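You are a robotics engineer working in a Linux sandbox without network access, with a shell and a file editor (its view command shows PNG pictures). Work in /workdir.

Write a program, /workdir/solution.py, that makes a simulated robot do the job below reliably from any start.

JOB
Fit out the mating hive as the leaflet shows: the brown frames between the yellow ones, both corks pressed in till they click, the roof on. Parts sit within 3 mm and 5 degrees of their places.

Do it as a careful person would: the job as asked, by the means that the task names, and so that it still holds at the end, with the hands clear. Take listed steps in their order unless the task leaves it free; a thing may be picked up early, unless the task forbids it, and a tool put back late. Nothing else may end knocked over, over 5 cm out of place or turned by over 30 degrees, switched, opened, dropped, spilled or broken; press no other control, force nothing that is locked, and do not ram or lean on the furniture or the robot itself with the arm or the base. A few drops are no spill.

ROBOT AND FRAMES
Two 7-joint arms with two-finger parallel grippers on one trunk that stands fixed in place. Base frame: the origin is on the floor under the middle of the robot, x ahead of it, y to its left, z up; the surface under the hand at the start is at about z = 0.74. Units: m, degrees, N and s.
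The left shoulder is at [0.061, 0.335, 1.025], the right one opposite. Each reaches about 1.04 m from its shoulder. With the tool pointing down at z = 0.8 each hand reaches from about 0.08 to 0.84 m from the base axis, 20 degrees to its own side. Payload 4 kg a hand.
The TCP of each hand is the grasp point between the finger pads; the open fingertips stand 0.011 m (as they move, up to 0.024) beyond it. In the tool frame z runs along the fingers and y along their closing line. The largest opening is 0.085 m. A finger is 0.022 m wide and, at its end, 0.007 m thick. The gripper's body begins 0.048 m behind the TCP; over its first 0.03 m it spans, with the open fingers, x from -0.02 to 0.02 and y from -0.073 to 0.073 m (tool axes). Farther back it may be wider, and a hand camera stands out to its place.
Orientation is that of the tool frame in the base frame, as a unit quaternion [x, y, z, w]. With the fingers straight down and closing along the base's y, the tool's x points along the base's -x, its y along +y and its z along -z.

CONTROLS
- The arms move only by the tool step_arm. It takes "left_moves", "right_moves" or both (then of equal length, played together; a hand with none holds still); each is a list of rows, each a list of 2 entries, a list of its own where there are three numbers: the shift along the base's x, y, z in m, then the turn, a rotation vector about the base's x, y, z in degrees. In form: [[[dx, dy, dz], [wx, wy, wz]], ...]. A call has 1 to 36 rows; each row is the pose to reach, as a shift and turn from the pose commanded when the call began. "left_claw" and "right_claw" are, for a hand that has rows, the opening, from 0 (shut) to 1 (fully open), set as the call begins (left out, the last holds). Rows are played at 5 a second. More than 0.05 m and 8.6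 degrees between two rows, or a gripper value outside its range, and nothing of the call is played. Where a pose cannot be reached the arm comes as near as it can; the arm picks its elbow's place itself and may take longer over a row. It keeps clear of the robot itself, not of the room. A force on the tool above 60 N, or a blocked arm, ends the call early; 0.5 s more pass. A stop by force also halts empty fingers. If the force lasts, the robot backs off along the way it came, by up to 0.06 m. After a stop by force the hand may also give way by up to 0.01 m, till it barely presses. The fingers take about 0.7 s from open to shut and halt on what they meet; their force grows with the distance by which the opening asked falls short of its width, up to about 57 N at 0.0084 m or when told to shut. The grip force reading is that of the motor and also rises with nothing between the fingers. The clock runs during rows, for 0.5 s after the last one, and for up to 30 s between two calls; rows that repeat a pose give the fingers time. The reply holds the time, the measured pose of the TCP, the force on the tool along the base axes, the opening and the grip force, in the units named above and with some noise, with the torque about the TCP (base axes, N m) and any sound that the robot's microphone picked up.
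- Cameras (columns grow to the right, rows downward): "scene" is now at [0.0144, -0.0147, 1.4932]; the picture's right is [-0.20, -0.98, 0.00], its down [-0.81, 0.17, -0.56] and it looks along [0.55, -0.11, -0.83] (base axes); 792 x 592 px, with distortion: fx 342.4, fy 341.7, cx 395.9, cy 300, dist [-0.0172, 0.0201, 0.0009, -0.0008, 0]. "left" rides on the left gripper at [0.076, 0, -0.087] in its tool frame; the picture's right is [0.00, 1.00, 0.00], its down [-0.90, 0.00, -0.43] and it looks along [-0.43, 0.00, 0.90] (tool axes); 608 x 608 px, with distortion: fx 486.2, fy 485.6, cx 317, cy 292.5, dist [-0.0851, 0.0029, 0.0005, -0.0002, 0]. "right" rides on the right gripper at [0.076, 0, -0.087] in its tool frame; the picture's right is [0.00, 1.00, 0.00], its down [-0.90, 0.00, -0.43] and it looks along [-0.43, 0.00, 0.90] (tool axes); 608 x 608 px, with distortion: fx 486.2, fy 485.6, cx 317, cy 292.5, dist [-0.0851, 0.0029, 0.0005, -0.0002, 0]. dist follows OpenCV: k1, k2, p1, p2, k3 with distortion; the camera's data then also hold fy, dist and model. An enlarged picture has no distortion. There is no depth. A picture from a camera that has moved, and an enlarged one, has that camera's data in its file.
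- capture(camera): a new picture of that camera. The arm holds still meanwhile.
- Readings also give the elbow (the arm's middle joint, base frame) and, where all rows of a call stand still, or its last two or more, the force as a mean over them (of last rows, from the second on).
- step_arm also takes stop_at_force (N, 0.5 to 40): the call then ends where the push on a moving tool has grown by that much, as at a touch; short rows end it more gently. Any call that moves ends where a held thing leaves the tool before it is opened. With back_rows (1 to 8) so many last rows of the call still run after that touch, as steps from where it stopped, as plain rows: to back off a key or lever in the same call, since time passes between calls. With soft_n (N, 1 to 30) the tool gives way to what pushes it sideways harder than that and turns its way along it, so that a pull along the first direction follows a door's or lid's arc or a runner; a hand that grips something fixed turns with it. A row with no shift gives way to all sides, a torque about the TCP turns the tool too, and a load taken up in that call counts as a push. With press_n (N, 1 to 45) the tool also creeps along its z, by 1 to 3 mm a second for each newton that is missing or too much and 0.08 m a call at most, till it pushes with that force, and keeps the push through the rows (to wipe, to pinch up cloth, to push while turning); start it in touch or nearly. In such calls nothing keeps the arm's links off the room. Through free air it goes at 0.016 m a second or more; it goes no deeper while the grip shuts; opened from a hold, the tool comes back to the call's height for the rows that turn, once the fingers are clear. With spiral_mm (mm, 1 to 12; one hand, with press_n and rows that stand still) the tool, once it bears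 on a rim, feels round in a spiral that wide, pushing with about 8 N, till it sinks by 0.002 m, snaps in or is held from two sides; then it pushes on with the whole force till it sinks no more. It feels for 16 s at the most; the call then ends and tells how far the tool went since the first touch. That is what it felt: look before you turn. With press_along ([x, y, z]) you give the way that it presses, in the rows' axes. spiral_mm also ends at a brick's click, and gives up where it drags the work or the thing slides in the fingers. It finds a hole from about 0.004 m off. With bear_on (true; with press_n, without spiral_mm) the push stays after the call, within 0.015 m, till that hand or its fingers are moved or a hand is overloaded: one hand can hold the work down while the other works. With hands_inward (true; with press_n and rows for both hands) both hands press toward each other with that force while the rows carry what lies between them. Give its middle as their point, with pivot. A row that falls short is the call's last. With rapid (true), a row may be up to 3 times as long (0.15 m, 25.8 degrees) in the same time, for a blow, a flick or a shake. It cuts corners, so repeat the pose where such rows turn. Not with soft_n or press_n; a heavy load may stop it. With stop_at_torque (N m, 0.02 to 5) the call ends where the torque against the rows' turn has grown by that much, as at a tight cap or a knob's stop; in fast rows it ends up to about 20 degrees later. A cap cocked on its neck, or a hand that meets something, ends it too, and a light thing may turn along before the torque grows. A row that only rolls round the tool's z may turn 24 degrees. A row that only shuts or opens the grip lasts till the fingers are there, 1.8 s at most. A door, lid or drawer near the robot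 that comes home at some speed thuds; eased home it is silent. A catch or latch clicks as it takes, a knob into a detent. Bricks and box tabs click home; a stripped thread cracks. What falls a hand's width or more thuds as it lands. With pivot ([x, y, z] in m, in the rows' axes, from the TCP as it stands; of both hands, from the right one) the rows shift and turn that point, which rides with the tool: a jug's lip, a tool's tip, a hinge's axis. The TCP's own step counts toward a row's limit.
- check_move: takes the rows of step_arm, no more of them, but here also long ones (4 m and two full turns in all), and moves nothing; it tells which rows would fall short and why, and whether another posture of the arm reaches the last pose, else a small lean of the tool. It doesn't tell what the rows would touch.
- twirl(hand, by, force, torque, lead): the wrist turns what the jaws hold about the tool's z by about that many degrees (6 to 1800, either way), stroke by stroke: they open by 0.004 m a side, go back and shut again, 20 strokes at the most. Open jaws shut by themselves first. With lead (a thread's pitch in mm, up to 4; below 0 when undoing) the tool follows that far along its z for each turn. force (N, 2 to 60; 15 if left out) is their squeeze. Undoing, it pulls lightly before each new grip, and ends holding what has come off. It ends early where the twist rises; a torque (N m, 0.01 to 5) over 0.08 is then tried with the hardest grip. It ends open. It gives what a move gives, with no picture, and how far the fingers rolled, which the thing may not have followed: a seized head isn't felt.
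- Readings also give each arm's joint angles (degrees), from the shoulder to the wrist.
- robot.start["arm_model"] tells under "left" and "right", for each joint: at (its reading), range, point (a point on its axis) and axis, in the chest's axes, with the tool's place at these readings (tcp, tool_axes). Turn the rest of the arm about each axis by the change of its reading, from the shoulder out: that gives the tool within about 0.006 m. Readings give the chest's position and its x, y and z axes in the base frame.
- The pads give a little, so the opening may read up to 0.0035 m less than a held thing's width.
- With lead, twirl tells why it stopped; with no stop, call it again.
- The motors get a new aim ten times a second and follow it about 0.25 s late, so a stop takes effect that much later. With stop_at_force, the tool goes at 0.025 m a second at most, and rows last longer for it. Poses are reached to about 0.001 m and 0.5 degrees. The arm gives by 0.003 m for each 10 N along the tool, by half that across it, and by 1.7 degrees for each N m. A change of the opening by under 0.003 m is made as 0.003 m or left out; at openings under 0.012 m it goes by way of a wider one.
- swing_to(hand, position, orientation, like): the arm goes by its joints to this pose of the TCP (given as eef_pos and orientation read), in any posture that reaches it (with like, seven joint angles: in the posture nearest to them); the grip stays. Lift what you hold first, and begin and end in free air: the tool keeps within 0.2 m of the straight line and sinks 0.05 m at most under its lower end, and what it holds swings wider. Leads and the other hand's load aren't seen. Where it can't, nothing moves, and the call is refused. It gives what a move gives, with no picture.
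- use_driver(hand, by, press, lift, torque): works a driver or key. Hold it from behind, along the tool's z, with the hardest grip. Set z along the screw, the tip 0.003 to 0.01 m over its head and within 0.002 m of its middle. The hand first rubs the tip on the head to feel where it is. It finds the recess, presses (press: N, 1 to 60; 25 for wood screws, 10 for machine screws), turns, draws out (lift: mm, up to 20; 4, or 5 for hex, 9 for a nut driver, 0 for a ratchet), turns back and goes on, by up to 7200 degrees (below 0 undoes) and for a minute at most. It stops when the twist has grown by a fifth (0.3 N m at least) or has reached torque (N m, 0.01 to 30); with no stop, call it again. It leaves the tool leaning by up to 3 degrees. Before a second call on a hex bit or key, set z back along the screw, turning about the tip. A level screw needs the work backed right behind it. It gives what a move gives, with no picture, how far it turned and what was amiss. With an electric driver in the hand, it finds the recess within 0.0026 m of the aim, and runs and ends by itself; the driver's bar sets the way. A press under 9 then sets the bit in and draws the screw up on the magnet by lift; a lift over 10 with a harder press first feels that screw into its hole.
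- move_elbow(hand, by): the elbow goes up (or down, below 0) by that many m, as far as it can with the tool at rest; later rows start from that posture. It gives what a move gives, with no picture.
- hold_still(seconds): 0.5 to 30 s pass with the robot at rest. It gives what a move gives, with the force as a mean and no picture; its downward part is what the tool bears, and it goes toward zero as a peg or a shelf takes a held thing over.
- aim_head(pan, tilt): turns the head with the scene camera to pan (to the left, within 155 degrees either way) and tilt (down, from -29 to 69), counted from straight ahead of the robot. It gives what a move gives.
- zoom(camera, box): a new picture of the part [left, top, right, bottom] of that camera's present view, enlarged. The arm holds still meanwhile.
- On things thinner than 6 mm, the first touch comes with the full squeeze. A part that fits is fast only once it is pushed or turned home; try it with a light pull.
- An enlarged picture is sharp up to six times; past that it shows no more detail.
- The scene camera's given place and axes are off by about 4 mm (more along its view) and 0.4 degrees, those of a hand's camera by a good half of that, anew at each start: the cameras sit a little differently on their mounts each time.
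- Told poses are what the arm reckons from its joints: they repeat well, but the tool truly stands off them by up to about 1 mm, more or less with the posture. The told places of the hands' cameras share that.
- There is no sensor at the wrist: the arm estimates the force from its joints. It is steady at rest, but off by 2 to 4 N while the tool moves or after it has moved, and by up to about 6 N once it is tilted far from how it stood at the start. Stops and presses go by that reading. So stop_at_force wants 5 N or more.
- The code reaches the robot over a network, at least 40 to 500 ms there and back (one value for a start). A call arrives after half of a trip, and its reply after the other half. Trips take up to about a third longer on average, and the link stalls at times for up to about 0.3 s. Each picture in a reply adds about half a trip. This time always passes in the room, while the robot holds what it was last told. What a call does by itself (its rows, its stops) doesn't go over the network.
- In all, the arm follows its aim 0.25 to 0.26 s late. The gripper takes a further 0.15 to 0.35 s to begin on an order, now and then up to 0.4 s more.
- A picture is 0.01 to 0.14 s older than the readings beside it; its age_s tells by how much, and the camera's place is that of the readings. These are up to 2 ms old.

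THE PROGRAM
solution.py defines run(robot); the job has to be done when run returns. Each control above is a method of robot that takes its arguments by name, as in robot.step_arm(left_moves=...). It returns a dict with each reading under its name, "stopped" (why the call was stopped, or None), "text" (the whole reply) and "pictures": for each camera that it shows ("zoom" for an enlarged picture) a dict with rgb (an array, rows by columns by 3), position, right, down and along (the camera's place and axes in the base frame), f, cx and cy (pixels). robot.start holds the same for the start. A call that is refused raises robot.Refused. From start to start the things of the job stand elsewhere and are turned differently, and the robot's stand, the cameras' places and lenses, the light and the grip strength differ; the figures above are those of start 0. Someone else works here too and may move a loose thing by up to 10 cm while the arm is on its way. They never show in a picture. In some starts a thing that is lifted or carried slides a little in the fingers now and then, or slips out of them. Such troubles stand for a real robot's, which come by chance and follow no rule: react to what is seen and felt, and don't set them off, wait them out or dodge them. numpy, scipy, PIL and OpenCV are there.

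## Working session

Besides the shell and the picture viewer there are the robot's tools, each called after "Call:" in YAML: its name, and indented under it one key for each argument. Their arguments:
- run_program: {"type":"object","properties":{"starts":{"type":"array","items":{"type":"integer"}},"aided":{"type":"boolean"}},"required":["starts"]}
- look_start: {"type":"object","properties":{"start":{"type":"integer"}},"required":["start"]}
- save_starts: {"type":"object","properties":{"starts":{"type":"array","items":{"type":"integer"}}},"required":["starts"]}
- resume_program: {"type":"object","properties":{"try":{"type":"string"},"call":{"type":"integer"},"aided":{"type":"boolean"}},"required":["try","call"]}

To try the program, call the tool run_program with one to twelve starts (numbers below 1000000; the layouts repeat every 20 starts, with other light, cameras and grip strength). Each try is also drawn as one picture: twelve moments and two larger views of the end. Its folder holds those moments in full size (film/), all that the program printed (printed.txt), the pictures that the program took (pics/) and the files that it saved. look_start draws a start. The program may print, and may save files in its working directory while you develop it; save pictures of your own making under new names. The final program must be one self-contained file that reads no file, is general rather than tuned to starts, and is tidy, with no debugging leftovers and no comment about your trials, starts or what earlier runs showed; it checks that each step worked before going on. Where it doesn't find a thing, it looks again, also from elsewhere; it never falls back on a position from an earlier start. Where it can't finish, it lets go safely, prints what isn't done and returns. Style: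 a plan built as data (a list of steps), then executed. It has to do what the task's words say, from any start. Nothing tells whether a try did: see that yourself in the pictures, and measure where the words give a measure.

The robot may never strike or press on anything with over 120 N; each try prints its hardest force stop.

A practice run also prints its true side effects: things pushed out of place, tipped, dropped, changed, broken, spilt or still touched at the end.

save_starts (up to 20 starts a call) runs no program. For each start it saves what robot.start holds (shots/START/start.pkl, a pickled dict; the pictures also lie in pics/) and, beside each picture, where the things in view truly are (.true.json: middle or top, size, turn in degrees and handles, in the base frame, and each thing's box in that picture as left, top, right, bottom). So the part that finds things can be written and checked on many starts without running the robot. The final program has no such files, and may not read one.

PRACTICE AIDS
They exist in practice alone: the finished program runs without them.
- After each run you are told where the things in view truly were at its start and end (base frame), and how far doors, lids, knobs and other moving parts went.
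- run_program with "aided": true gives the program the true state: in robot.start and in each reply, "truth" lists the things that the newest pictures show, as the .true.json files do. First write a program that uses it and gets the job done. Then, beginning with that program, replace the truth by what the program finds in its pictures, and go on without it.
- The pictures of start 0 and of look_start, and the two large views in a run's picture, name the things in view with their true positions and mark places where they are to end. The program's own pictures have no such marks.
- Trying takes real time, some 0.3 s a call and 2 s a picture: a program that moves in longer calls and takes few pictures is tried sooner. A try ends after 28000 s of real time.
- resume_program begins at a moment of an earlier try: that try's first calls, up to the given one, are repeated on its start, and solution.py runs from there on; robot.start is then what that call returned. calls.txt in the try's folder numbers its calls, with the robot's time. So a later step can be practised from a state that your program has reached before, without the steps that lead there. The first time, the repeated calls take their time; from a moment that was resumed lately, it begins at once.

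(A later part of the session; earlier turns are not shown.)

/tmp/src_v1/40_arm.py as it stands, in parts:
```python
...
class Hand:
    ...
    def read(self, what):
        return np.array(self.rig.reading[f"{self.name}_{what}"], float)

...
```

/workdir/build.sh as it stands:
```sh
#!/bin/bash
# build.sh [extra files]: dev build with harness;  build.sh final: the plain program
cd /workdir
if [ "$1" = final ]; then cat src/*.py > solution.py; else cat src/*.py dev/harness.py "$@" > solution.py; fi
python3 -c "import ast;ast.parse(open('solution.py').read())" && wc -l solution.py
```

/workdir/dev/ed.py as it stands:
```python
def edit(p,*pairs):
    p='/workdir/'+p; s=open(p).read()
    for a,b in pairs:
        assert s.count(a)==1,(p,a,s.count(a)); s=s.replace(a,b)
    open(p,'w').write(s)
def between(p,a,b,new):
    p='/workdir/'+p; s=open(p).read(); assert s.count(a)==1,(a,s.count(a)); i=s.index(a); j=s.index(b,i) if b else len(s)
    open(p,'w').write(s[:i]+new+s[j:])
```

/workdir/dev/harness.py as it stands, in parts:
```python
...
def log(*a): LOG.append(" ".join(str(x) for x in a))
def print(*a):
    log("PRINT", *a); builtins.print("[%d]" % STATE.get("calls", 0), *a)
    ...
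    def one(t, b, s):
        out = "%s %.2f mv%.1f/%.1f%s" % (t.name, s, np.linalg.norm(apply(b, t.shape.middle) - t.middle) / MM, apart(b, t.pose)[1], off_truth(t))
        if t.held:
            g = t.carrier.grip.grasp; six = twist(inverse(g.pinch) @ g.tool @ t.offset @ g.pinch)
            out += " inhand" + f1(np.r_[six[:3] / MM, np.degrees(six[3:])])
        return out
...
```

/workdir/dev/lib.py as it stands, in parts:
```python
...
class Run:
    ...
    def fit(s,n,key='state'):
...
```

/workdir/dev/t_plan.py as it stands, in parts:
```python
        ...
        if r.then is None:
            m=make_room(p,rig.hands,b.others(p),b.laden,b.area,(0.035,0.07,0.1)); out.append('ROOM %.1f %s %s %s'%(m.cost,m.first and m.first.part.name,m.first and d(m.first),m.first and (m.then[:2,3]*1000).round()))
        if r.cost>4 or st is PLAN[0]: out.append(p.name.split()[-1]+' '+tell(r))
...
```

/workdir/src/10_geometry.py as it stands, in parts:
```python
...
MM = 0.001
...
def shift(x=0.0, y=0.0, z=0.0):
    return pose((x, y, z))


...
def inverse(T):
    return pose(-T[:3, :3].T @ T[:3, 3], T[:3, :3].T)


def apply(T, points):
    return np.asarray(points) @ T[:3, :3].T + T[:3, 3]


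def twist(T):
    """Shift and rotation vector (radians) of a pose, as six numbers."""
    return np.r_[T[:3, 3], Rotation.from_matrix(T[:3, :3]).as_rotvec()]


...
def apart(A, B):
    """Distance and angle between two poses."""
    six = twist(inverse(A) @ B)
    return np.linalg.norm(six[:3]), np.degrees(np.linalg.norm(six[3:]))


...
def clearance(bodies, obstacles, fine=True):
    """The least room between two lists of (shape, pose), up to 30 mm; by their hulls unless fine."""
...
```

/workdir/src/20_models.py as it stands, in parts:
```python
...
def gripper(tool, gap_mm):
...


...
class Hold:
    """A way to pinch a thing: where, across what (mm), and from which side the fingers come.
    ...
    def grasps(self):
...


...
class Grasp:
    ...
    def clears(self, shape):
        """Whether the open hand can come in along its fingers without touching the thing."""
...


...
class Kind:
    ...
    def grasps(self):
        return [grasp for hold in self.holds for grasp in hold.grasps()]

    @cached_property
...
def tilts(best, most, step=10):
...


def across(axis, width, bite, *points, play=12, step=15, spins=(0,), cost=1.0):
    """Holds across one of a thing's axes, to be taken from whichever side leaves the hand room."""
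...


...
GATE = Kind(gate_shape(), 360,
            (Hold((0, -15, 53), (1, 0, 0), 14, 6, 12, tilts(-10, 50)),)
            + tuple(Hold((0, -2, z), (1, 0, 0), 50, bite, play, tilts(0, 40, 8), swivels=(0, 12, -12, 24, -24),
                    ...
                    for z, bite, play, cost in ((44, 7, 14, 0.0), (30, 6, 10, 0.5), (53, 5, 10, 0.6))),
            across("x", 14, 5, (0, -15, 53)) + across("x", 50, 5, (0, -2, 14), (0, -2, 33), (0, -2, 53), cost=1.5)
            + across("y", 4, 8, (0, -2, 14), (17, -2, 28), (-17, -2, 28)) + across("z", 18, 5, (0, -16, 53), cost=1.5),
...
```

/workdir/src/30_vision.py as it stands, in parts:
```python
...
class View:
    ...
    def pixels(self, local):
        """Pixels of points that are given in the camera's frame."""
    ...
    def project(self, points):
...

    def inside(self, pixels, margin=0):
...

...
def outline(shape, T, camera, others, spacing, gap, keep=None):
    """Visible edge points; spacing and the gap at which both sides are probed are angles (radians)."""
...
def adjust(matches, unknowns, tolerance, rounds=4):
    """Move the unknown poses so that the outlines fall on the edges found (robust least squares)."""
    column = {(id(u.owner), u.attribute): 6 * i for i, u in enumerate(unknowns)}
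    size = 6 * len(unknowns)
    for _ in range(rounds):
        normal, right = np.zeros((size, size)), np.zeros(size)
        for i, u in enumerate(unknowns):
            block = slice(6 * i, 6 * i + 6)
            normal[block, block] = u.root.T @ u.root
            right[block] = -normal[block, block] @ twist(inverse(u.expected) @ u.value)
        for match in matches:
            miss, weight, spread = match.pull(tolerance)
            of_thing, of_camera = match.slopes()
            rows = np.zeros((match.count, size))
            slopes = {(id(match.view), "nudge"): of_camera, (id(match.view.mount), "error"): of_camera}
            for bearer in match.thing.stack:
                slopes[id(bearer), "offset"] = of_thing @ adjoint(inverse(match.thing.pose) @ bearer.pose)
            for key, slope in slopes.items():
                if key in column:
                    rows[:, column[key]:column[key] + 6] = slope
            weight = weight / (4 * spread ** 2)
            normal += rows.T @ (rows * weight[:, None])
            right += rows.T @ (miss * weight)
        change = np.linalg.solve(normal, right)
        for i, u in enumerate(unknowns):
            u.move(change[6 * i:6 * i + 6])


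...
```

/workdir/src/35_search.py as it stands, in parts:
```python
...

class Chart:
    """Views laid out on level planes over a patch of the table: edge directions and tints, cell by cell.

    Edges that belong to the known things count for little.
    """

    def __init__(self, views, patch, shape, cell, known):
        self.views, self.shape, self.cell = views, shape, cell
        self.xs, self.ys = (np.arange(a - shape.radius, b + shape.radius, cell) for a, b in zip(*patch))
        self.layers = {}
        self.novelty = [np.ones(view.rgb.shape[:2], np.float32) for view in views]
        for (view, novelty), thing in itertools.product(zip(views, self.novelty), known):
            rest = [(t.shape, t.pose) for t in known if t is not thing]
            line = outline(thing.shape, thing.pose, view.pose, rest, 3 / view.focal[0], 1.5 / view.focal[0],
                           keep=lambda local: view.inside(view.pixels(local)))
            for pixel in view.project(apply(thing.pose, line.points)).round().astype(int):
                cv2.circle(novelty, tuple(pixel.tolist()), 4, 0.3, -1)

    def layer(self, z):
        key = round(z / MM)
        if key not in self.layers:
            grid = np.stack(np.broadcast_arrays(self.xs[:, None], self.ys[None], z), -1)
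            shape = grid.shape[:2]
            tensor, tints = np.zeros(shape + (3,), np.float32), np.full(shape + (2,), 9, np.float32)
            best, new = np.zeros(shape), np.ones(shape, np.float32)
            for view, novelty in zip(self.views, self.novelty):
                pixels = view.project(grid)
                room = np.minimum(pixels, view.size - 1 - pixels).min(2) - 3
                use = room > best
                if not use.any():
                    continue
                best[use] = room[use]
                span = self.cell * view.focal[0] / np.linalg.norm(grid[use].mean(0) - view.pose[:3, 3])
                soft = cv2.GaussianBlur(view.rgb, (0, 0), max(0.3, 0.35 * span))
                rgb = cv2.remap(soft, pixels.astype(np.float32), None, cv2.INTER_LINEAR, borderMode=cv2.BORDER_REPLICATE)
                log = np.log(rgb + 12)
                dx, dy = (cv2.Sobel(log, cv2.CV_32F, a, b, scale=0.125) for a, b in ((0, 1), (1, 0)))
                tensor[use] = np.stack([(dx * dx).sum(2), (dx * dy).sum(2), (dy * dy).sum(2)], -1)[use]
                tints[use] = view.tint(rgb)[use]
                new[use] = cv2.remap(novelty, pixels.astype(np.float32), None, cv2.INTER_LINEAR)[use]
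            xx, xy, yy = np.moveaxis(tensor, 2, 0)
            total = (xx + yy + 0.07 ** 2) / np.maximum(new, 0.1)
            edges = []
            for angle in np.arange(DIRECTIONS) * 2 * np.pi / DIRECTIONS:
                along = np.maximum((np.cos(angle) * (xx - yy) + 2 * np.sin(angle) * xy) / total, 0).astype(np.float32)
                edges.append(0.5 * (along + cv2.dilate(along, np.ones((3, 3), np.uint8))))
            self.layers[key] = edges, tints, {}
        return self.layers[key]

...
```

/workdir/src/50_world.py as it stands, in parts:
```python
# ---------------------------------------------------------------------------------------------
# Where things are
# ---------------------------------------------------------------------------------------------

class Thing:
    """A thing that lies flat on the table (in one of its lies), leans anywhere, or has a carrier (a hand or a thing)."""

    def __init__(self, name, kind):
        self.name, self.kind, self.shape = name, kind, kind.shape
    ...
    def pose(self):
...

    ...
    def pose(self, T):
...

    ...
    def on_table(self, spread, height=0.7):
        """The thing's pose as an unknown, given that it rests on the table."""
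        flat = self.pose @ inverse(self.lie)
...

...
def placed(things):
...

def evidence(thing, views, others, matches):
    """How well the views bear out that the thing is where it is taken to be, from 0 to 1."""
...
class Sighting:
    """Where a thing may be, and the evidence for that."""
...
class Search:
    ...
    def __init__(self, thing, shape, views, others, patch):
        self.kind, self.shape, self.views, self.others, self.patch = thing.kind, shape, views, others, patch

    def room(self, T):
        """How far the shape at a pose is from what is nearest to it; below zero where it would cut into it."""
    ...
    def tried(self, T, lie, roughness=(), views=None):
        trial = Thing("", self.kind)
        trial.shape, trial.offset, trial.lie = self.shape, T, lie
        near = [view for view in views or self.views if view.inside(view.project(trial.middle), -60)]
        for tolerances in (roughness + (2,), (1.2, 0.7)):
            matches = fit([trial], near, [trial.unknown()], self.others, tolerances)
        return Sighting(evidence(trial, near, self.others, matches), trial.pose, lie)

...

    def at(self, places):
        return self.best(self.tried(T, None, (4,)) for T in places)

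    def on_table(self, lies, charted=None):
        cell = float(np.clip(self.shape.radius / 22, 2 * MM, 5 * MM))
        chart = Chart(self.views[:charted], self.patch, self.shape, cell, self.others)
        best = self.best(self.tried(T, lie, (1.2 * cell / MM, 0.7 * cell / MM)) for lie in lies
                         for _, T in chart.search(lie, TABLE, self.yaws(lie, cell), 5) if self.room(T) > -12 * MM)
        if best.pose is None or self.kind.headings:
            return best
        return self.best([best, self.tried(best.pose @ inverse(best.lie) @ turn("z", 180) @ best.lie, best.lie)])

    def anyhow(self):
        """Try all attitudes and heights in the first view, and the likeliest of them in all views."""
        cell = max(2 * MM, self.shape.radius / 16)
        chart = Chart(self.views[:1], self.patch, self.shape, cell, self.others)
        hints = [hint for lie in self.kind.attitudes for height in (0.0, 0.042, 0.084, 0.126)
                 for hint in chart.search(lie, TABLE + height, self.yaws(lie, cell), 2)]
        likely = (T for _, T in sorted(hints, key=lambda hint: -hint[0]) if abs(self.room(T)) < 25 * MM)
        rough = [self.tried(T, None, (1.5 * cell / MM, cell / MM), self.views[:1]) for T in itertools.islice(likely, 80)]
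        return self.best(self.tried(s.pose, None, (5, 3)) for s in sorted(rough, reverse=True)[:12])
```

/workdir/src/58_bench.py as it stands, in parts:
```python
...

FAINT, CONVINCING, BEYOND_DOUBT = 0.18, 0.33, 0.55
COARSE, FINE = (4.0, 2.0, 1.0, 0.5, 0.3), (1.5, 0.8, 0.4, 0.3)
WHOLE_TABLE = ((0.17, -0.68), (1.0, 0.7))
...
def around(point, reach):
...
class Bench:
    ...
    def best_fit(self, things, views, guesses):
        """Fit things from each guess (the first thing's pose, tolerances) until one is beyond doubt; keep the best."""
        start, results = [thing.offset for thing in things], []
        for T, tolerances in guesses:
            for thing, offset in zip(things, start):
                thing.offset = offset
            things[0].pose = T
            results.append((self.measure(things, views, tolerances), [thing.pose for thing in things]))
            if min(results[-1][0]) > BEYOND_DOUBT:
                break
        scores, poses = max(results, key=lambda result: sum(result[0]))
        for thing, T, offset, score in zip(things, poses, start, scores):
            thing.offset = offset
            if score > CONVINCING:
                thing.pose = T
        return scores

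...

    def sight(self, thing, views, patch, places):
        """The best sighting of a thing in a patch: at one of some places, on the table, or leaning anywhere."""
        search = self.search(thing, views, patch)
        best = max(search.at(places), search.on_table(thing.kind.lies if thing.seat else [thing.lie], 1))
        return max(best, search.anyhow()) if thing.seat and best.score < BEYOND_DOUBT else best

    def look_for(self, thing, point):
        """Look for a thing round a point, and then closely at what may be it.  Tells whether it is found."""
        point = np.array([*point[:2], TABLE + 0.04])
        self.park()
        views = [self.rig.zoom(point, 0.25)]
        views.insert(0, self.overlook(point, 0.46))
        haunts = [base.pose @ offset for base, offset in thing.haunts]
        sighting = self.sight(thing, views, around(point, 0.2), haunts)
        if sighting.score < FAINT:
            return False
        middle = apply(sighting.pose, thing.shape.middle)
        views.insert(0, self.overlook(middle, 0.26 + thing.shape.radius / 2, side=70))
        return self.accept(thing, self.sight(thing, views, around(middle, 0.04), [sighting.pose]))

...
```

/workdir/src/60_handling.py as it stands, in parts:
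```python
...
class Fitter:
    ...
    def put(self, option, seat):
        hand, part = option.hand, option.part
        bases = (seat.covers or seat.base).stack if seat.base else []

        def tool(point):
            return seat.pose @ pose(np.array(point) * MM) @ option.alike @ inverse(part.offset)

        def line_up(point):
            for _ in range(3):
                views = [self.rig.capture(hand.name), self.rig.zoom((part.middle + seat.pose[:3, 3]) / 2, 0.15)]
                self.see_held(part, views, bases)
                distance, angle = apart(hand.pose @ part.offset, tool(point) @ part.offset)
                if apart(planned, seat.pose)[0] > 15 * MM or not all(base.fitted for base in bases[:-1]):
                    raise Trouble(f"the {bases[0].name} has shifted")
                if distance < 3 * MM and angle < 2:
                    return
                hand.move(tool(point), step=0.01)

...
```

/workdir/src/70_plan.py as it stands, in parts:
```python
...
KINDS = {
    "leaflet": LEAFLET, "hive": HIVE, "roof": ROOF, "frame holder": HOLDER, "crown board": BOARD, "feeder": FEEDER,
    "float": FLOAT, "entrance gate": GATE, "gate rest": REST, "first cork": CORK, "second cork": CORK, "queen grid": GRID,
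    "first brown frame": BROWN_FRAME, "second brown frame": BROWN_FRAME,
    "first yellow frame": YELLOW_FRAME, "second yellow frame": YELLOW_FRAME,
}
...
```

View /tmp/show.png

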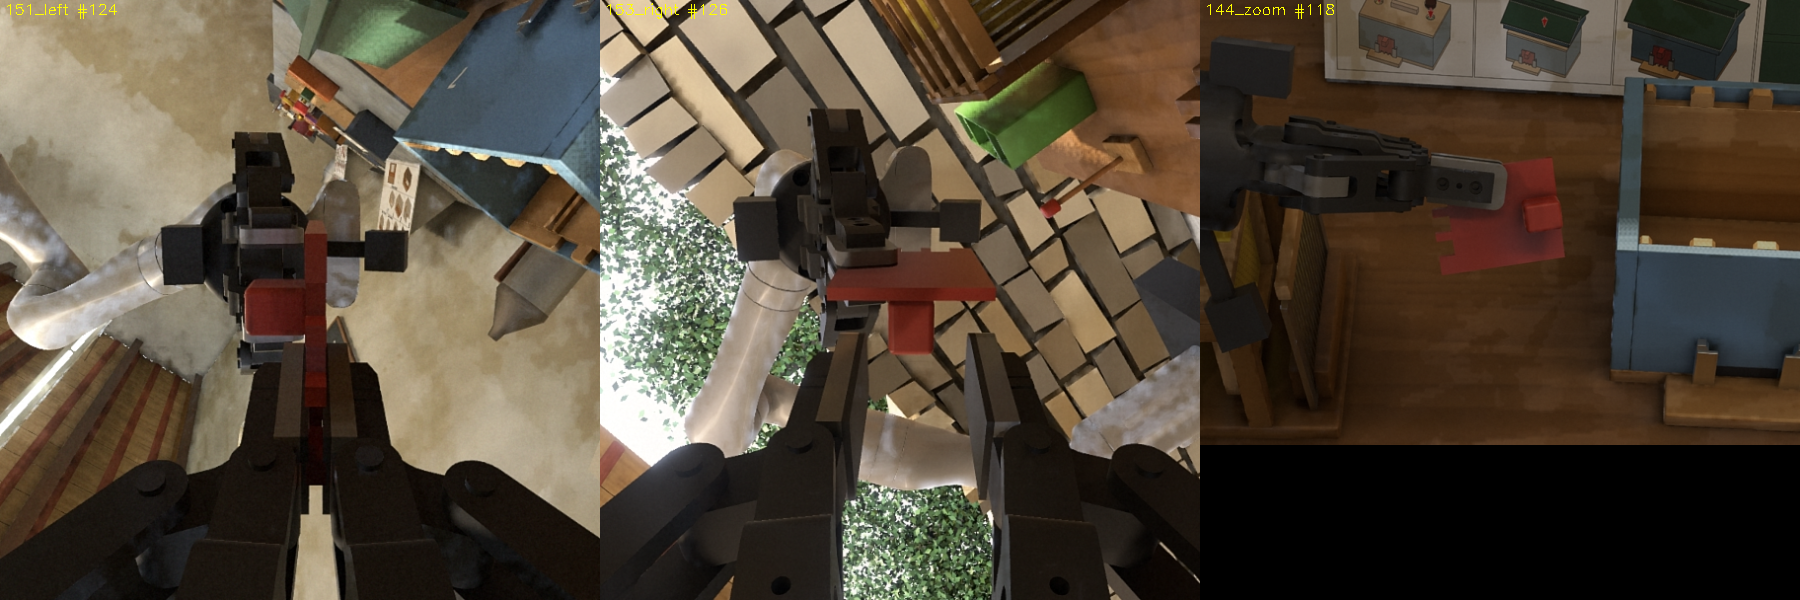

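```bash
cd /workdir && export OMP_NUM_THREADS=1 OPENBLAS_NUM_THREADS=1 && cat > /tmp/t.py <<'EOF'
exec(open('/workdir/dev/lib.py').read())
R=Run('011_start14')
for n in (43,45,47,49):
    b,things,V=R.fit(n); p=things[0]; L,Rh=R.rig.hands
    print(n,'L in gate',twist(inverse(p.pose)@L.pose)[:3].round(4)*1000,(inverse(p.pose)@L.pose)[:3,2].round(2),'R dir',(inverse(p.pose)@Rh.pose)[:3,2].round(2), 'Rx',(inverse(p.pose)@Rh.pose)[:3,0].round(2))
    for d in (0,20,24,27,30):
        T=Rh.pose@shift(z=d*MM); g=gripper(T,26.8); h=gripper(L.pose,3.9)
        print('   ',d,[round(1000*clearance([a],[c]),1) for a in g for c in h+placed([p])])
EOF
python3 /tmp/t.py 2>&1 | tail -30; grep -n "127\b" runs/011_start14/calls.txt | head -3 | cut -c1-900
```

```text
43 L in gate [-20.5  -1.6  12. ] [0.26 0.   0.97] R dir [ 0.01  0.17 -0.99] Rx [-0.    0.99  0.17]
    0 [30.0, 30.0, np.float64(12.7), 30.0, 30.0, 30.0]
    20 [np.float64(18.0), 30.0, np.float64(-0.4), 30.0, 30.0, 30.0]
    24 [np.float64(14.4), 30.0, np.float64(-1.1), 30.0, 30.0, 30.0]
    27 [np.float64(12.1), 30.0, np.float64(-1.6), 30.0, 30.0, 30.0]
    30 [np.float64(9.3), 30.0, np.float64(-1.9), 30.0, 30.0, 30.0]
45 L in gate [-20.5  -1.7  12.3] [0.26 0.   0.96] R dir [-0.01  0.16 -0.99] Rx [0.   0.99 0.16]
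    0 [30.0, 30.0, np.float64(12.4), 30.0, 30.0, 30.0]
    20 [np.float64(17.6), 30.0, np.float64(0.0), 30.0, 30.0, 30.0]
    24 [np.float64(13.7), 30.0, np.float64(-0.6), 30.0, 30.0, 30.0]
    27 [np.float64(11.5), 30.0, np.float64(-1.1), 30.0, 30.0, 30.0]
    30 [np.float64(8.6), 30.0, np.float64(-1.6), 30.0, 30.0, 30.0]
47 L in gate [-19.9  -1.8  12.5] [ 0.27 -0.    0.96] R dir [-0.01 -0.01 -1.  ] Rx [ 0.01  1.   -0.01]
    0 [30.0, 30.0, np.float64(15.0), 30.0, 30.0, 30.0]
    20 [np.float64(19.0), 30.0, np.float64(-0.5), 30.0, 30.0, 30.0]
    24 [np.float64(15.0), 30.0, np.float64(-0.5), 30.0, 30.0, 30.0]
    27 [np.float64(12.1), 30.0, np.float64(-0.5), 30.0, 30.0, 30.0]
    30 [np.float64(9.1), 30.0, np.float64(-0.5), 30.0, 30.0, 30.0]
49 L in gate [-20.3  -1.6  12.5] [0.26 0.   0.97] R dir [ 0.    0.17 -0.98] Rx [-0.01  0.98  0.17]
    0 [30.0, 30.0, np.float64(12.8), 30.0, 30.0, 30.0]
    20 [np.float64(17.7), 30.0, np.float64(1.1), 30.0, 30.0, 30.0]
    24 [np.float64(14.5), 30.0, np.float64(0.4), 30.0, 30.0, 30.0]
    27 [np.float64(11.7), 30.0, np.float64(-0.2), 30.0, 30.0, 30.0]
    30 [np.float64(9.1), 30.0, np.float64(-0.7), 30.0, 30.0, 30.0]
49:49 127.9 s step_arm
127:127 354.2 s step_arm
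```

```bash
cd /workdir && export OMP_NUM_THREADS=1 OPENBLAS_NUM_THREADS=1 && cat > /tmp/e2.py <<'EOF'
exec(open('dev/ed.py').read())
edit('src/20_models.py',
 ("(Hold((0, -15, 53), (1, 0, 0), 14, 6, 12, tilts(-10, 50)),)","(Hold((0, -18, 53), (1, 0, 0), 14, 6, 12, tilts(-10, 50)),)"),
 ('across("x", 14, 5, (0, -15, 53))','across("x", 14, 5, (0, -15, 53), (0, -18, 53))'))
edit('src/35_search.py',
 ('''class Chart:
    """Views laid out on level planes over a patch of the table: edge directions and tints, cell by cell.

    Edges that belong to the known things count for little.
    """

    def __init__(self, views, patch, shape, cell, known):
        self.views, self.shape, self.cell = views, shape, cell
''','''def novelty(view, known):
    """For each pixel of a view, how much an edge there counts: little where known things account for one."""
    weights = np.ones(view.rgb.shape[:2], np.float32)
    for thing in known:
        rest = [(t.shape, t.pose) for t in known if t is not thing]
        line = outline(thing.shape, thing.pose, view.pose, rest, 3 / view.focal[0], 1.5 / view.focal[0],
                       keep=lambda local: view.inside(view.pixels(local)))
        for pixel in view.project(apply(thing.pose, line.points)).round().astype(int):
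            cv2.circle(weights, tuple(pixel.tolist()), 4, 0.2, -1)
    return weights


class Chart:
    """Views laid out on level planes over a patch of the table: edge directions and tints, cell by cell."""

    def __init__(self, views, novelties, patch, shape, cell):
        self.views, self.novelties, self.shape, self.cell = views, novelties, shape, cell
'''),
 ('''        self.novelty = [np.ones(view.rgb.shape[:2], np.float32) for view in views]
        for (view, novelty), thing in itertools.product(zip(views, self.novelty), known):
            rest = [(t.shape, t.pose) for t in known if t is not thing]
            line = outline(thing.shape, thing.pose, view.pose, rest, 3 / view.focal[0], 1.5 / view.focal[0],
                           keep=lambda local: view.inside(view.pixels(local)))
            for pixel in view.project(apply(thing.pose, line.points)).round().astype(int):
                cv2.circle(novelty, tuple(pixel.tolist()), 4, 0.3, -1)
''',''),
 ("            for view, novelty in zip(self.views, self.novelty):\n","            for view in self.views:\n"),
 ("cv2.remap(novelty, pixels","cv2.remap(self.novelties[view], pixels"),
 ("np.maximum(new, 0.1)","np.maximum(new, 0.3)"))
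edit('src/50_world.py',
 ('''thing.kind, shape, views, others, patch
''','''thing.kind, shape, views, others, patch
        self.novelties = {view: novelty(view, others) for view in views}
'''),
 ('''        return Sighting(evidence(trial, near''','''        for match in matches:
            column, row = match.start.round().astype(int).T
            match.line.weights *= self.novelties[match.view][row, column]
        return Sighting(evidence(trial, near'''),
 ('''    def at(self, places):
        return self.best(self.tried(T, None, (4,)) for T in places)
''','''    def at(self, places, likely=False):
        """The best sighting round some poses; where it is likely to be, it gets the benefit of the doubt."""
        best = self.best(self.tried(T, None, (4,)) for T in places)
        if likely and best.score and min(apart(T, best.pose)[0] for T in places) < 6 * MM:
            best.score += BENEFIT_OF_DOUBT
        return best
'''),
 ("Chart(self.views[:charted], self.patch, self.shape, cell, self.others)","Chart(self.views[:charted], self.novelties, self.patch, self.shape, cell)"),
 ("Chart(self.views[:1], self.patch, self.shape, cell, self.others)","Chart(self.views[:1], self.novelties, self.patch, self.shape, cell)"),
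 ('''# Where things are
# ---------------------------------------------------------------------------------------------
''','''# Where things are
# ---------------------------------------------------------------------------------------------

FAINT, CONVINCING, BEYOND_DOUBT = 0.18, 0.33, 0.55
BENEFIT_OF_DOUBT = 0.1

'''))
edit('src/58_bench.py',
 ("FAINT, CONVINCING, BEYOND_DOUBT = 0.18, 0.33, 0.55\n",""),
 ('''        scores, poses = max(results, key=lambda result: sum(result[0]))
        for thing, T, offset, score in zip(things, poses, start, scores):
            thing.offset = offset
''','''        scores, poses = max(results, key=lambda result: sum(result[0]))
        scores = [score + BENEFIT_OF_DOUBT * isinstance(thing.carrier, Thing) for thing, score in zip(things, scores)]
        for thing, T, offset, score in zip(things, poses, start, scores):
            thing.offset = offset
'''),
 ('''    def sight(self, thing, views, patch, places):
        """The best sighting of a thing in a patch: at one of some places, on the table, or leaning anywhere."""
        search = self.search(thing, views, patch)
        best = max(search.at(places), search.on_table(thing.kind.lies if thing.seat else [thing.lie], 1))
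''','''    def sight(self, thing, views, patch, hints=()):
        """The best sighting of a thing in a patch: where it has been or belongs, on the table, or leaning anywhere."""
        search = self.search(thing, views, patch)
        best = max(search.at([base.pose @ offset for base, offset in thing.haunts], likely=True), search.at(hints),
                   search.on_table(thing.kind.lies if thing.seat else [thing.lie], 1))
'''),
 ('''        haunts = [base.pose @ offset for base, offset in thing.haunts]
        sighting = self.sight(thing, views, around(point, 0.2), haunts)
''','''        sighting = self.sight(thing, views, around(point, 0.2))
'''))
edit('src/60_handling.py',
 ('''        bases = (seat.covers or seat.base).stack if seat.base else []

''','''
'''),
 ('''        def line_up(point):
            for _ in range(3):
''','''        def line_up(point):
            below = seat.covers if seat.covers and point == seat.way_in[0] else seat.base
            bases = below.stack if below else []
            for _ in range(3):
'''))
EOF
python3 /tmp/e2.py && cat > /tmp/t.py <<'EOF'
exec(open('/workdir/dev/lib.py').read())
for n,k in KINDS.items():
    if k.holds and not n.startswith('second'):
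        out=[]
        for h in k.holds:
            r=[(round(1000*min(clearance([gripper(g.tool@shift(z=-b*MM),h.width+h.play)[0]],[(k.shape,np.eye(4))]) for b in (0,12)),1)) for g in list(h.grasps())[:len(h.tilts)]]
            out.append(str(h.point)+' '+' '.join('%d:%g'%(t,x) for t,x in zip(h.tilts,r) if x<1.5))
        print(n,' | '.join(out))
EOF
python3 /tmp/t.py 2>&1 | cut -c1-400 | tail -20
```

```text
hive (0, -66, 118)  | (-30, -66, 118)  | (80, -66, 118)  | (0, 66, 118)  | (-30, 66, 118)  | (80, 66, 118)  | (-108.5, 0, 118)  | (-108.5, 0, 118)  | (108.5, 0, 118)  | (108.5, 0, 118) 
roof (0, 0, 76) 
frame holder (-65, -66, 112)  | (-15, -66, 112)  | (35, -66, 112)  | (-65, 66, 112)  | (-15, 66, 112)  | (35, 66, 112) 
crown board (0, 0, 19) 
feeder (0, 30.1, 92) 
float (0, 0, 94.5) 
entrance gate (0, -18, 53) 10:1.2 20:-0.9 30:-3.4 40:-4.9 50:-4.9 | (0, -2, 44)  | (0, -2, 30)  | (0, -2, 53) 
first cork (0, 0, 16) 
queen grid (0, 0, 104) 
first brown frame (0, 0, 97)  | (0, 0, 99) 
first yellow frame (0, 0, 97)  | (0, 0, 99) 
```

```bash
cd /workdir && export OMP_NUM_THREADS=1 OPENBLAS_NUM_THREADS=1 && python3 - <<'EOF'
exec(open('dev/ed.py').read())
edit('src/20_models.py',
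('''        return [grasp for hold in self.holds for grasp in hold.grasps()]
''','''        return [grasp for hold in self.holds for grasp in hold.grasps() if grasp.clears(self.shape)]
'''))
EOF
cat > dev/lg.sh <<'EOF'
#!/bin/bash
# lg.sh RUN FROMCALL LINES [width]: log from a call on
awk -v c="$2" -v n="$3" '/^#/{k=substr($1,2)+0; if(k>=c) f=1} f&&!/swing_to/{print; if(++m>=n) exit}' /workdir/runs/$1*/log.txt | sed -e 's/; the commanded pose is now the measured one//; s/the force on the tool changed by as much as was asked/force/; s/stopped in row/row/' | cut -c1-${4:-170}
EOF
chmod +x dev/lg.sh; dev/lg.sh 011_start14 205 45; echo ...; dev/lg.sh 011_start14 384 16;  echo ...; dev/lg.sh 011_start14 452 16; echo ...; dev/lg.sh 011_start14 596 22
```

```text
#205 t498 R n16 d(0.0,-0.0,-24.6) force=8.0 at(584,-156,866) err(0.4,-0.1,-0.2) 0.2deg F(0,-1,1) gap23.7
#206 t499 R n1 d(0.0,0.0,0.0) claw=0.0 at(583,-156,866) err(-0.2,-0.1,-0.1) 0.2deg F(-0,-1,1) gap12.0
#207 t505 R n25 d(-18.9,66.6,0.7) force=25 at(564,-89,865) err(0.1,-0.1,-1.5) 0.4deg F(-1,-3,0) gap12.0
#208 t507 R n1 d(0.0,0.0,0.0) claw=0.28 at(564,-90,867) err(-0.3,-0.2,0.8) 0.1deg F(1,-1,0) gap23.7
#209 t508 R n3 d(0.1,0.0,25.0)  at(565,-90,892) err(0.5,-0.3,0.2) 0.1deg F(0,-1,-1) gap23.7
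#210 t511 R n9 d(0.0,0.0,80.0)  at(564,-90,971) err(-0.0,-0.2,-0.1) 0.1deg F(0,-0,-0) gap23.7
   fit60 tol1.5 hive 0.70 mv1.4/0.4 e(-0.4,0.2,-0.2)/-0.1
===== queen grid cpu 108
  > take queen grid right cost 1.0 (0, 0, 104) tilt 30 strain 0.3 crowd 0.0 drop 0 swivel 0
#214 t514 R n1 d(0.0,0.0,0.0) claw=0.26 at(564,-90,972) err(0.1,-0.2,0.1) 0.1deg F(0,-0,-0) gap23.7
#215 t522 R n36 d(28.2,234.3,31.4)  at(593,146,1003) err(-0.0,0.7,0.0) 0.2deg F(-0,-1,-1) gap23.7 j(43,48,-23,52,45,70,112)
#216 t524 R n1 d(0.0,-0.1,-0.0)  at(593,145,1003) err(0.1,0.0,0.0) 0.2deg F(0,-1,-0) gap23.7
   fit61 tol1.5 frame holder 0.56 mv1.6/0.3 e(0.0,0.7,0.1)/-0.5 | queen grid 0.83 mv2.2/0.7 e(-0.8,0.9,0.2)/-0.5
#219 t533 R n35 d(-1.9,1.8,-112.9) force=8.0 at(591,146,889) err(0.0,-0.3,-1.1) 0.3deg F(1,1,0) gap23.7 j(44,53,-19,62,50,58,102)
   fit62 tol1.5 frame holder 0.56 mv0.4/0.3 e(-0.4,0.5,0.2)/-0.2 | queen grid 0.73 mv0.6/0.7 e(-0.9,0.3,0.3)/-0.3
#222 t539 R n16 d(12.4,-0.6,-21.4) force=8.0 at(604,146,869) err(0.4,0.0,0.3) 0.2deg F(0,-1,0) gap23.7
#223 t540 R n1 d(0.0,0.0,0.0) claw=0.0 at(603,146,869) err(0.2,0.1,0.3) 0.2deg F(1,-1,-0) gap8.1
#224 t543 R n11 d(0.0,0.0,137.9)  at(603,146,1006) err(-0.2,0.0,-0.1) 0.2deg F(-0,0,-0) gap8.1 j(43,50,-22,48,45,73,115)
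===== queen grid cpu 109
  > put queen grid right cost 0.6 (0, 0, 104) tilt 30 strain 0.6 crowd 0.0 drop 0 swivel 0
#225 t546 R n10 d(17.0,-287.4,-8.4)  at(620,-142,998) err(-0.3,-0.5,0.6) 0.3deg F(-1,-1,-0) gap8.1 j(10,26,-24,92,40,44,122)
   fit63 tol1.5 queen grid 0.63 mv0.9/0.3 e(-0.6,0.7,0.2)/-0.2 inhand(-0.2,-0.1,0.8,0.2,-0.2,0.1)
   fit64 tol1.5 hive 0.71 mv1.3/0.1 e(-0.4,1.5,0.1)/-0.1
   fit65 tol0.8 hive 0.71 mv0.0/0.0 e(-0.4,1.5,0.1)/-0.1 | queen grid 0.63 mv0.4/0.1 e(-0.3,0.7,0.0)/-0.2 inhand(-0.3,-0.1,1.1,0.1,-0.3,0.1)
#229 t553 R n18 d(-0.8,1.3,-23.1) force=8.0 at(620,-140,975) err(0.1,0.2,-0.2) 0.2deg F(1,-1,-0) gap8.1
   fit66 tol1.5 queen grid 0.66 mv0.5/0.5 e(0.4,0.4,0.4)/-0.7 inhand(-0.4,-0.2,0.5,0.5,-0.4,0.4)
   fit67 tol1.5 hive 0.72 mv0.3/0.0 e(-0.3,1.2,-0.1)/-0.1
   fit68 tol0.8 hive 0.72 mv0.1/0.0 e(-0.3,1.4,-0.1)/-0.1 | queen grid 0.66 mv0.6/0.2 e(1.0,0.5,0.2)/-0.7 inhand(-0.7,-0.2,0.9,0.4,-0.5,0.4)
#233 t562 R n35 d(-0.0,-0.0,-106.9) force=8.0 at(620,-140,891) err(0.1,-0.1,23.2) 0.2deg F(0,-2,1) gap0.0 j(15,34,-16,101,51,30,108) STOP row 27 (right hand): the held th
PRINT queen grid: it slipped out of the fingers
#234 t563 R n2 d(0.0,0.0,24.9)  at(620,-140,916) err(0.2,0.0,0.1) 0.0deg F(1,0,-1) gap0.0
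===== queen grid cpu 110
#235 t570 R n28 d(-339.5,-409.8,203.9)  at(280,-550,1120) err(-0.3,-0.3,0.5) 0.2deg F(-0,-0,-0) gap0.0 j(-50,-0,-4,93,0,87,25)
#238 t575 R n16 d(349.5,410.0,9.8)  at(630,-140,1130) err(0.1,0.4,-0.1) 0.2deg F(1,-0,-0) gap0.0 j(3,28,-30,61,17,74,-10)
#239 t577 R n1 d(0.0,0.0,0.0) claw=1.0 at(630,-140,1130) err(0.0,0.1,-0.1) 0.3deg F(0,-0,-0) gap85.3
   search69 at queen grid 0.63 (628,-141,808) yaw -94 up(0.00,0.01,1.00) e(0.4,0.1,1.1)/-0.2 0.1s
   search69 on_table queen grid 0.12 (612,-291,743) yaw 0 up(-1.00,-0.00,0.02) e(-15.5,-150.0,-63.8)/-85.8 2.6s
#242 t585 R n11 d(-0.8,13.0,-130.9)  at(628,-127,998) err(-0.3,0.2,-0.9) 0.5deg F(0,-1,1) gap85.3 j(-4,47,-44,56,20,81,58)
   search70 at queen grid 0.71 (628,-141,806) yaw -94 up(-0.00,0.01,1.00) e(0.2,0.1,-0.7)/-0.2 0.1s
   search70 on_table queen grid 0.00  3.3s
===== queen grid cpu 116
#245 t593 R n11 d(19.3,-7.4,27.3)  at(648,-134,1027) err(-0.2,-0.1,0.3) 0.2deg F(-1,-1,-0) gap85.3
   fit71 tol1.5 hive 0.71 mv0.4/0.1 e(-0.1,1.1,-0.0)/-0.2 | queen grid 0.66 mv0.9/0.3 e(0.5,0.4,0.1)/-0.0
===== done queen grid True miss 1.1 mm 0.7 deg
===== feeder cpu 116
...
#384 t908 L n16 d(3.9,0.2,-24.0) force=8.0 at(609,185,878) err(0.5,-0.2,-0.5) 0.4deg F(0,2,2) gap29.6
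#385 t910 L n1 d(0.0,0.0,0.0) claw=0.0 at(609,185,879) err(0.1,-0.1,0.8) 0.5deg F(0,1,2) gap20.0
#386 t912 L n11 d(0.0,0.0,129.9)  at(608,185,963) err(-0.3,0.0,-45.5) 0.4deg F(-0,2,1) gap0.0 j(14,32,-4,80,7,59,-20) STOP row 9 (left hand): the held thing left the tool
PRINT first yellow frame: the left hand was stopped on its way up (row 9 (left hand): the held thing left the tool)
===== first yellow frame cpu 137
#387 t916 L n15 d(-328.5,364.9,157.3)  at(280,550,1120) err(-0.3,0.2,0.2) 0.1deg F(0,1,0) gap0.0 j(-26,-1,20,94,0,87,25)
#390 t922 L n15 d(335.0,-365.3,10.0)  at(615,185,1130) err(0.3,-0.2,-0.3) 0.3deg F(1,2,0) gap0.0 j(10,22,-8,67,4,71,-2)
#391 t924 L n1 d(0.0,0.0,0.0) claw=1.0 at(615,185,1130) err(-0.1,0.2,-0.1) 0.3deg F(1,1,0) gap85.3
   search146 at first yellow frame 0.70 (612,185,811) yaw -90 up(-0.00,-0.00,1.00) e(2.2,0.9,-0.3)/-0.2 0.1s
   search146 on_table first yellow frame 0.00  1.8s
#394 t931 L n11 d(5.3,11.7,-127.0)  at(620,197,1003) err(-0.1,0.2,-0.2) 0.1deg F(0,1,2) gap85.3 j(25,36,10,65,6,76,-73)
   search147 at first yellow frame 0.62 (612,185,811) yaw -90 up(0.00,0.00,1.00) e(2.1,0.8,-0.4)/-0.1 0.1s
   search147 on_table first yellow frame 0.00  2.9s
===== first yellow frame cpu 142
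  > take first yellow frame left cost 3.7 (0, 0, 99) tilt 10 strain 0.3 crowd 0.0 drop 0 swivel 0
#397 t938 L n1 d(0.0,0.0,0.0) claw=0.35 at(620,197,1003) err(-0.1,0.2,0.0) 0.2deg F(0,1,2) gap29.6
...
#452 t1056 R n18 d(441.1,90.8,-191.4)  at(721,-459,929) err(0.1,0.1,0.7) 0.1deg F(0,-0,0) gap30.4 j(-19,60,-44,41,47,88,93)
   fit187 tol1.5 crown board 0.86 mv2.2/0.1 e(0.8,0.7,-0.3)/-0.1
#455 t1066 R n36 d(1.4,1.6,-124.0) force=8.0 at(722,-457,804) err(-0.2,0.3,-0.8) 0.1deg F(0,-1,1) gap30.4 j(-21,67,-42,51,50,74,86)
#456 t1067 R n1 d(0.1,-0.0,-1.3) force=8.0 at(722,-458,803) err(-0.1,0.2,-0.2) 0.1deg F(1,-1,1) gap30.4
   fit188 tol1.5 crown board 0.11 mv1.2/0.2 e(-74.8,44.7,0.1)/0.1
   fit189 tol4 crown board 0.10 mv1.6/0.2 e(-74.4,42.4,0.1)/0.1
   search190 on_table crown board 0.23 (770,-516,752) yaw 103 up(0.00,-0.00,1.00) e(-29.4,-6.8,-0.3)/2.2 0.5s
PRINT crown board: the crown board is not where it was
#459 t1072 R n8 d(0.0,0.0,111.9)  at(723,-458,915) err(0.5,0.0,0.0) 0.1deg F(0,-1,-1) gap30.4 j(-19,60,-42,42,46,86,92)
===== crown board cpu 150
#460 t1076 R n18 d(-442.4,-92.4,205.1)  at(280,-550,1120) err(0.0,0.2,-0.3) 0.0deg F(0,-1,-0) gap30.4 j(-71,0,-26,93,0,87,25)
#463 t1082 R n13 d(398.3,93.7,7.3)  at(679,-456,1127) err(0.5,0.2,0.3) 0.3deg F(0,0,0) gap30.4 j(-31,28,-35,66,22,63,-14)
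#464 t1084 R n1 d(0.0,0.0,0.0) claw=1.0 at(678,-456,1127) err(-0.0,-0.1,-0.1) 0.3deg F(-0,-2,-0) gap85.3
   search191 at crown board 0.13 (637,-93,876) yaw -94 up(-0.02,0.00,1.00) e(-161.5,415.7,123.8)/-15.0 0.0s
   search191 on_table crown board 0.70 (799,-509,752) yaw 101 up(0.00,0.00,1.00) e(-0.3,0.3,-0.3)/0.1 1.9s
#467 t1091 R n8 d(61.4,-90.9,-168.1)  at(739,-548,959) err(-0.7,-1.0,-0.1) 0.2deg F(0,-1,1) gap85.3 j(-51,59,-55,58,18,56,50)
...
#597 t1347 R n16 d(-0.2,3.9,-24.6) force=8.0 at(464,-368,834) err(-0.2,-0.1,-0.4) 0.2deg F(-0,-2,-1) gap32.0
#598 t1349 R n1 d(0.0,0.0,0.0) claw=0.0 at(464,-368,834) err(-0.1,-0.1,-0.0) 0.2deg F(-1,-1,-1) gap16.1
#599 t1351 R n7 d(0.0,0.0,40.0)  at(464,-368,875) err(-0.1,0.0,0.3) 0.2deg F(-0,-1,-0) gap0.0 STOP row 7 (right hand): the held thing left the tool
PRINT roof: the right hand was stopped on its way up (row 7 (right hand): the held thing left the tool)
#600 t1352 R n3 d(0.0,0.0,40.7)  at(464,-368,916) err(-0.1,0.1,0.3) 0.0deg F(0,-0,-1) gap0.0
===== roof cpu 170
#601 t1355 R n11 d(-184.3,-182.1,204.7)  at(280,-550,1120) err(0.0,0.0,-0.3) 0.2deg F(0,-1,-0) gap0.0 j(-53,-0,-7,93,-0,87,25)
#604 t1360 R n10 d(235.2,180.8,6.7)  at(516,-369,1127) err(0.4,-0.0,0.2) 0.3deg F(-1,-1,0) gap0.0 j(-24,13,-25,80,6,77,-5)
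#605 t1362 R n1 d(0.0,0.0,0.0) claw=1.0 at(515,-369,1127) err(0.1,-0.2,0.4) 0.2deg F(-0,-1,0) gap85.3
   search229 at roof 0.00  0.1s
   search229 on_table roof 0.50 (465,-367,780) yaw -90 up(0.00,0.00,1.00) e(0.0,-0.0,-0.6)/-0.6 6.2s
   search229 anyhow roof 0.51 (465,-367,780) yaw -90 up(0.00,0.00,1.00) e(-0.0,-0.1,-1.0)/-0.6 25.1s
#608 t1397 R n11 d(-40.4,23.3,-115.6)  at(475,-346,1011) err(-0.1,0.2,-0.0) 0.3deg F(0,-1,1) gap85.3 j(-40,18,-39,97,1,64,68)
   search230 at roof 0.50 (465,-367,780) yaw -90 up(0.00,0.00,1.00) e(-0.1,0.2,-0.5)/-0.5 0.2s
   search230 on_table roof 0.50 (465,-367,781) yaw 90 up(-0.00,-0.00,1.00) e(-0.0,0.2,-0.3)/-0.6 8.7s
   search230 anyhow roof 0.50 (465,-367,780) yaw 90 up(-0.00,-0.00,1.00) e(-0.1,0.2,-0.5)/-0.5 22.4s
===== roof cpu 233
  > take roof right cost 0.1 (0, 0, 76) tilt 10 strain 0.0 crowd 0.0 drop 0 swivel 0
#611 t1431 R n1 d(0.0,0.0,0.0) claw=0.38 at(475,-346,1011) err(-0.0,0.1,0.2) 0.2deg F(0,-1,0) gap32.5
#612 t1433 R n6 d(-9.9,-28.6,-26.6)  at(465,-375,984) err(-0.2,-0.2,-0.2) 0.1deg F(0,-0,-1) gap32.5
   fit231 tol1.5 roof 0.63 mv0.8/0.0 e(-0.1,0.5,0.5)/-0.5
#615 t1442 R n36 d(0.0,0.3,-123.5) force=8.0 at(465,-374,860) err(-0.3,0.3,-0.2) 0.1deg F(-1,-1,-1) gap32.5 j(-39,34,-37,107,14,46,88)
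```

```bash
cd /workdir && export OMP_NUM_THREADS=1 OPENBLAS_NUM_THREADS=1 && ./build.sh && sed -i 's/(0.035,0.07,0.1))/0.11)/' dev/t_plan.py dev/t_fallen.py && python3 dev/t_plan.py 0 4 8 10 14 19 2>&1 | tail | cut -c1-250
```

```text
2339 solution.py
0 11s gate H 5.9 l32:2.4+0.0 r10:0.2+0.2
4 8s gate H 3.6 r8:0.3+0.0 l10:0.1+0.2
8 7s gate H 4.2 r8:0.9+0.0 l20:0.0+0.2
10 9s gate H 3.9 r16:0.5+0.2 l10:0.0+0.2
14 12s ROOM 5.4 frame holder l0:0.1+0.0 [-29.  19.] | gate NONE
19 19s ROOM 8.6 hive l0:0.0+0.0 [-33.  11.] | gate NONE
```

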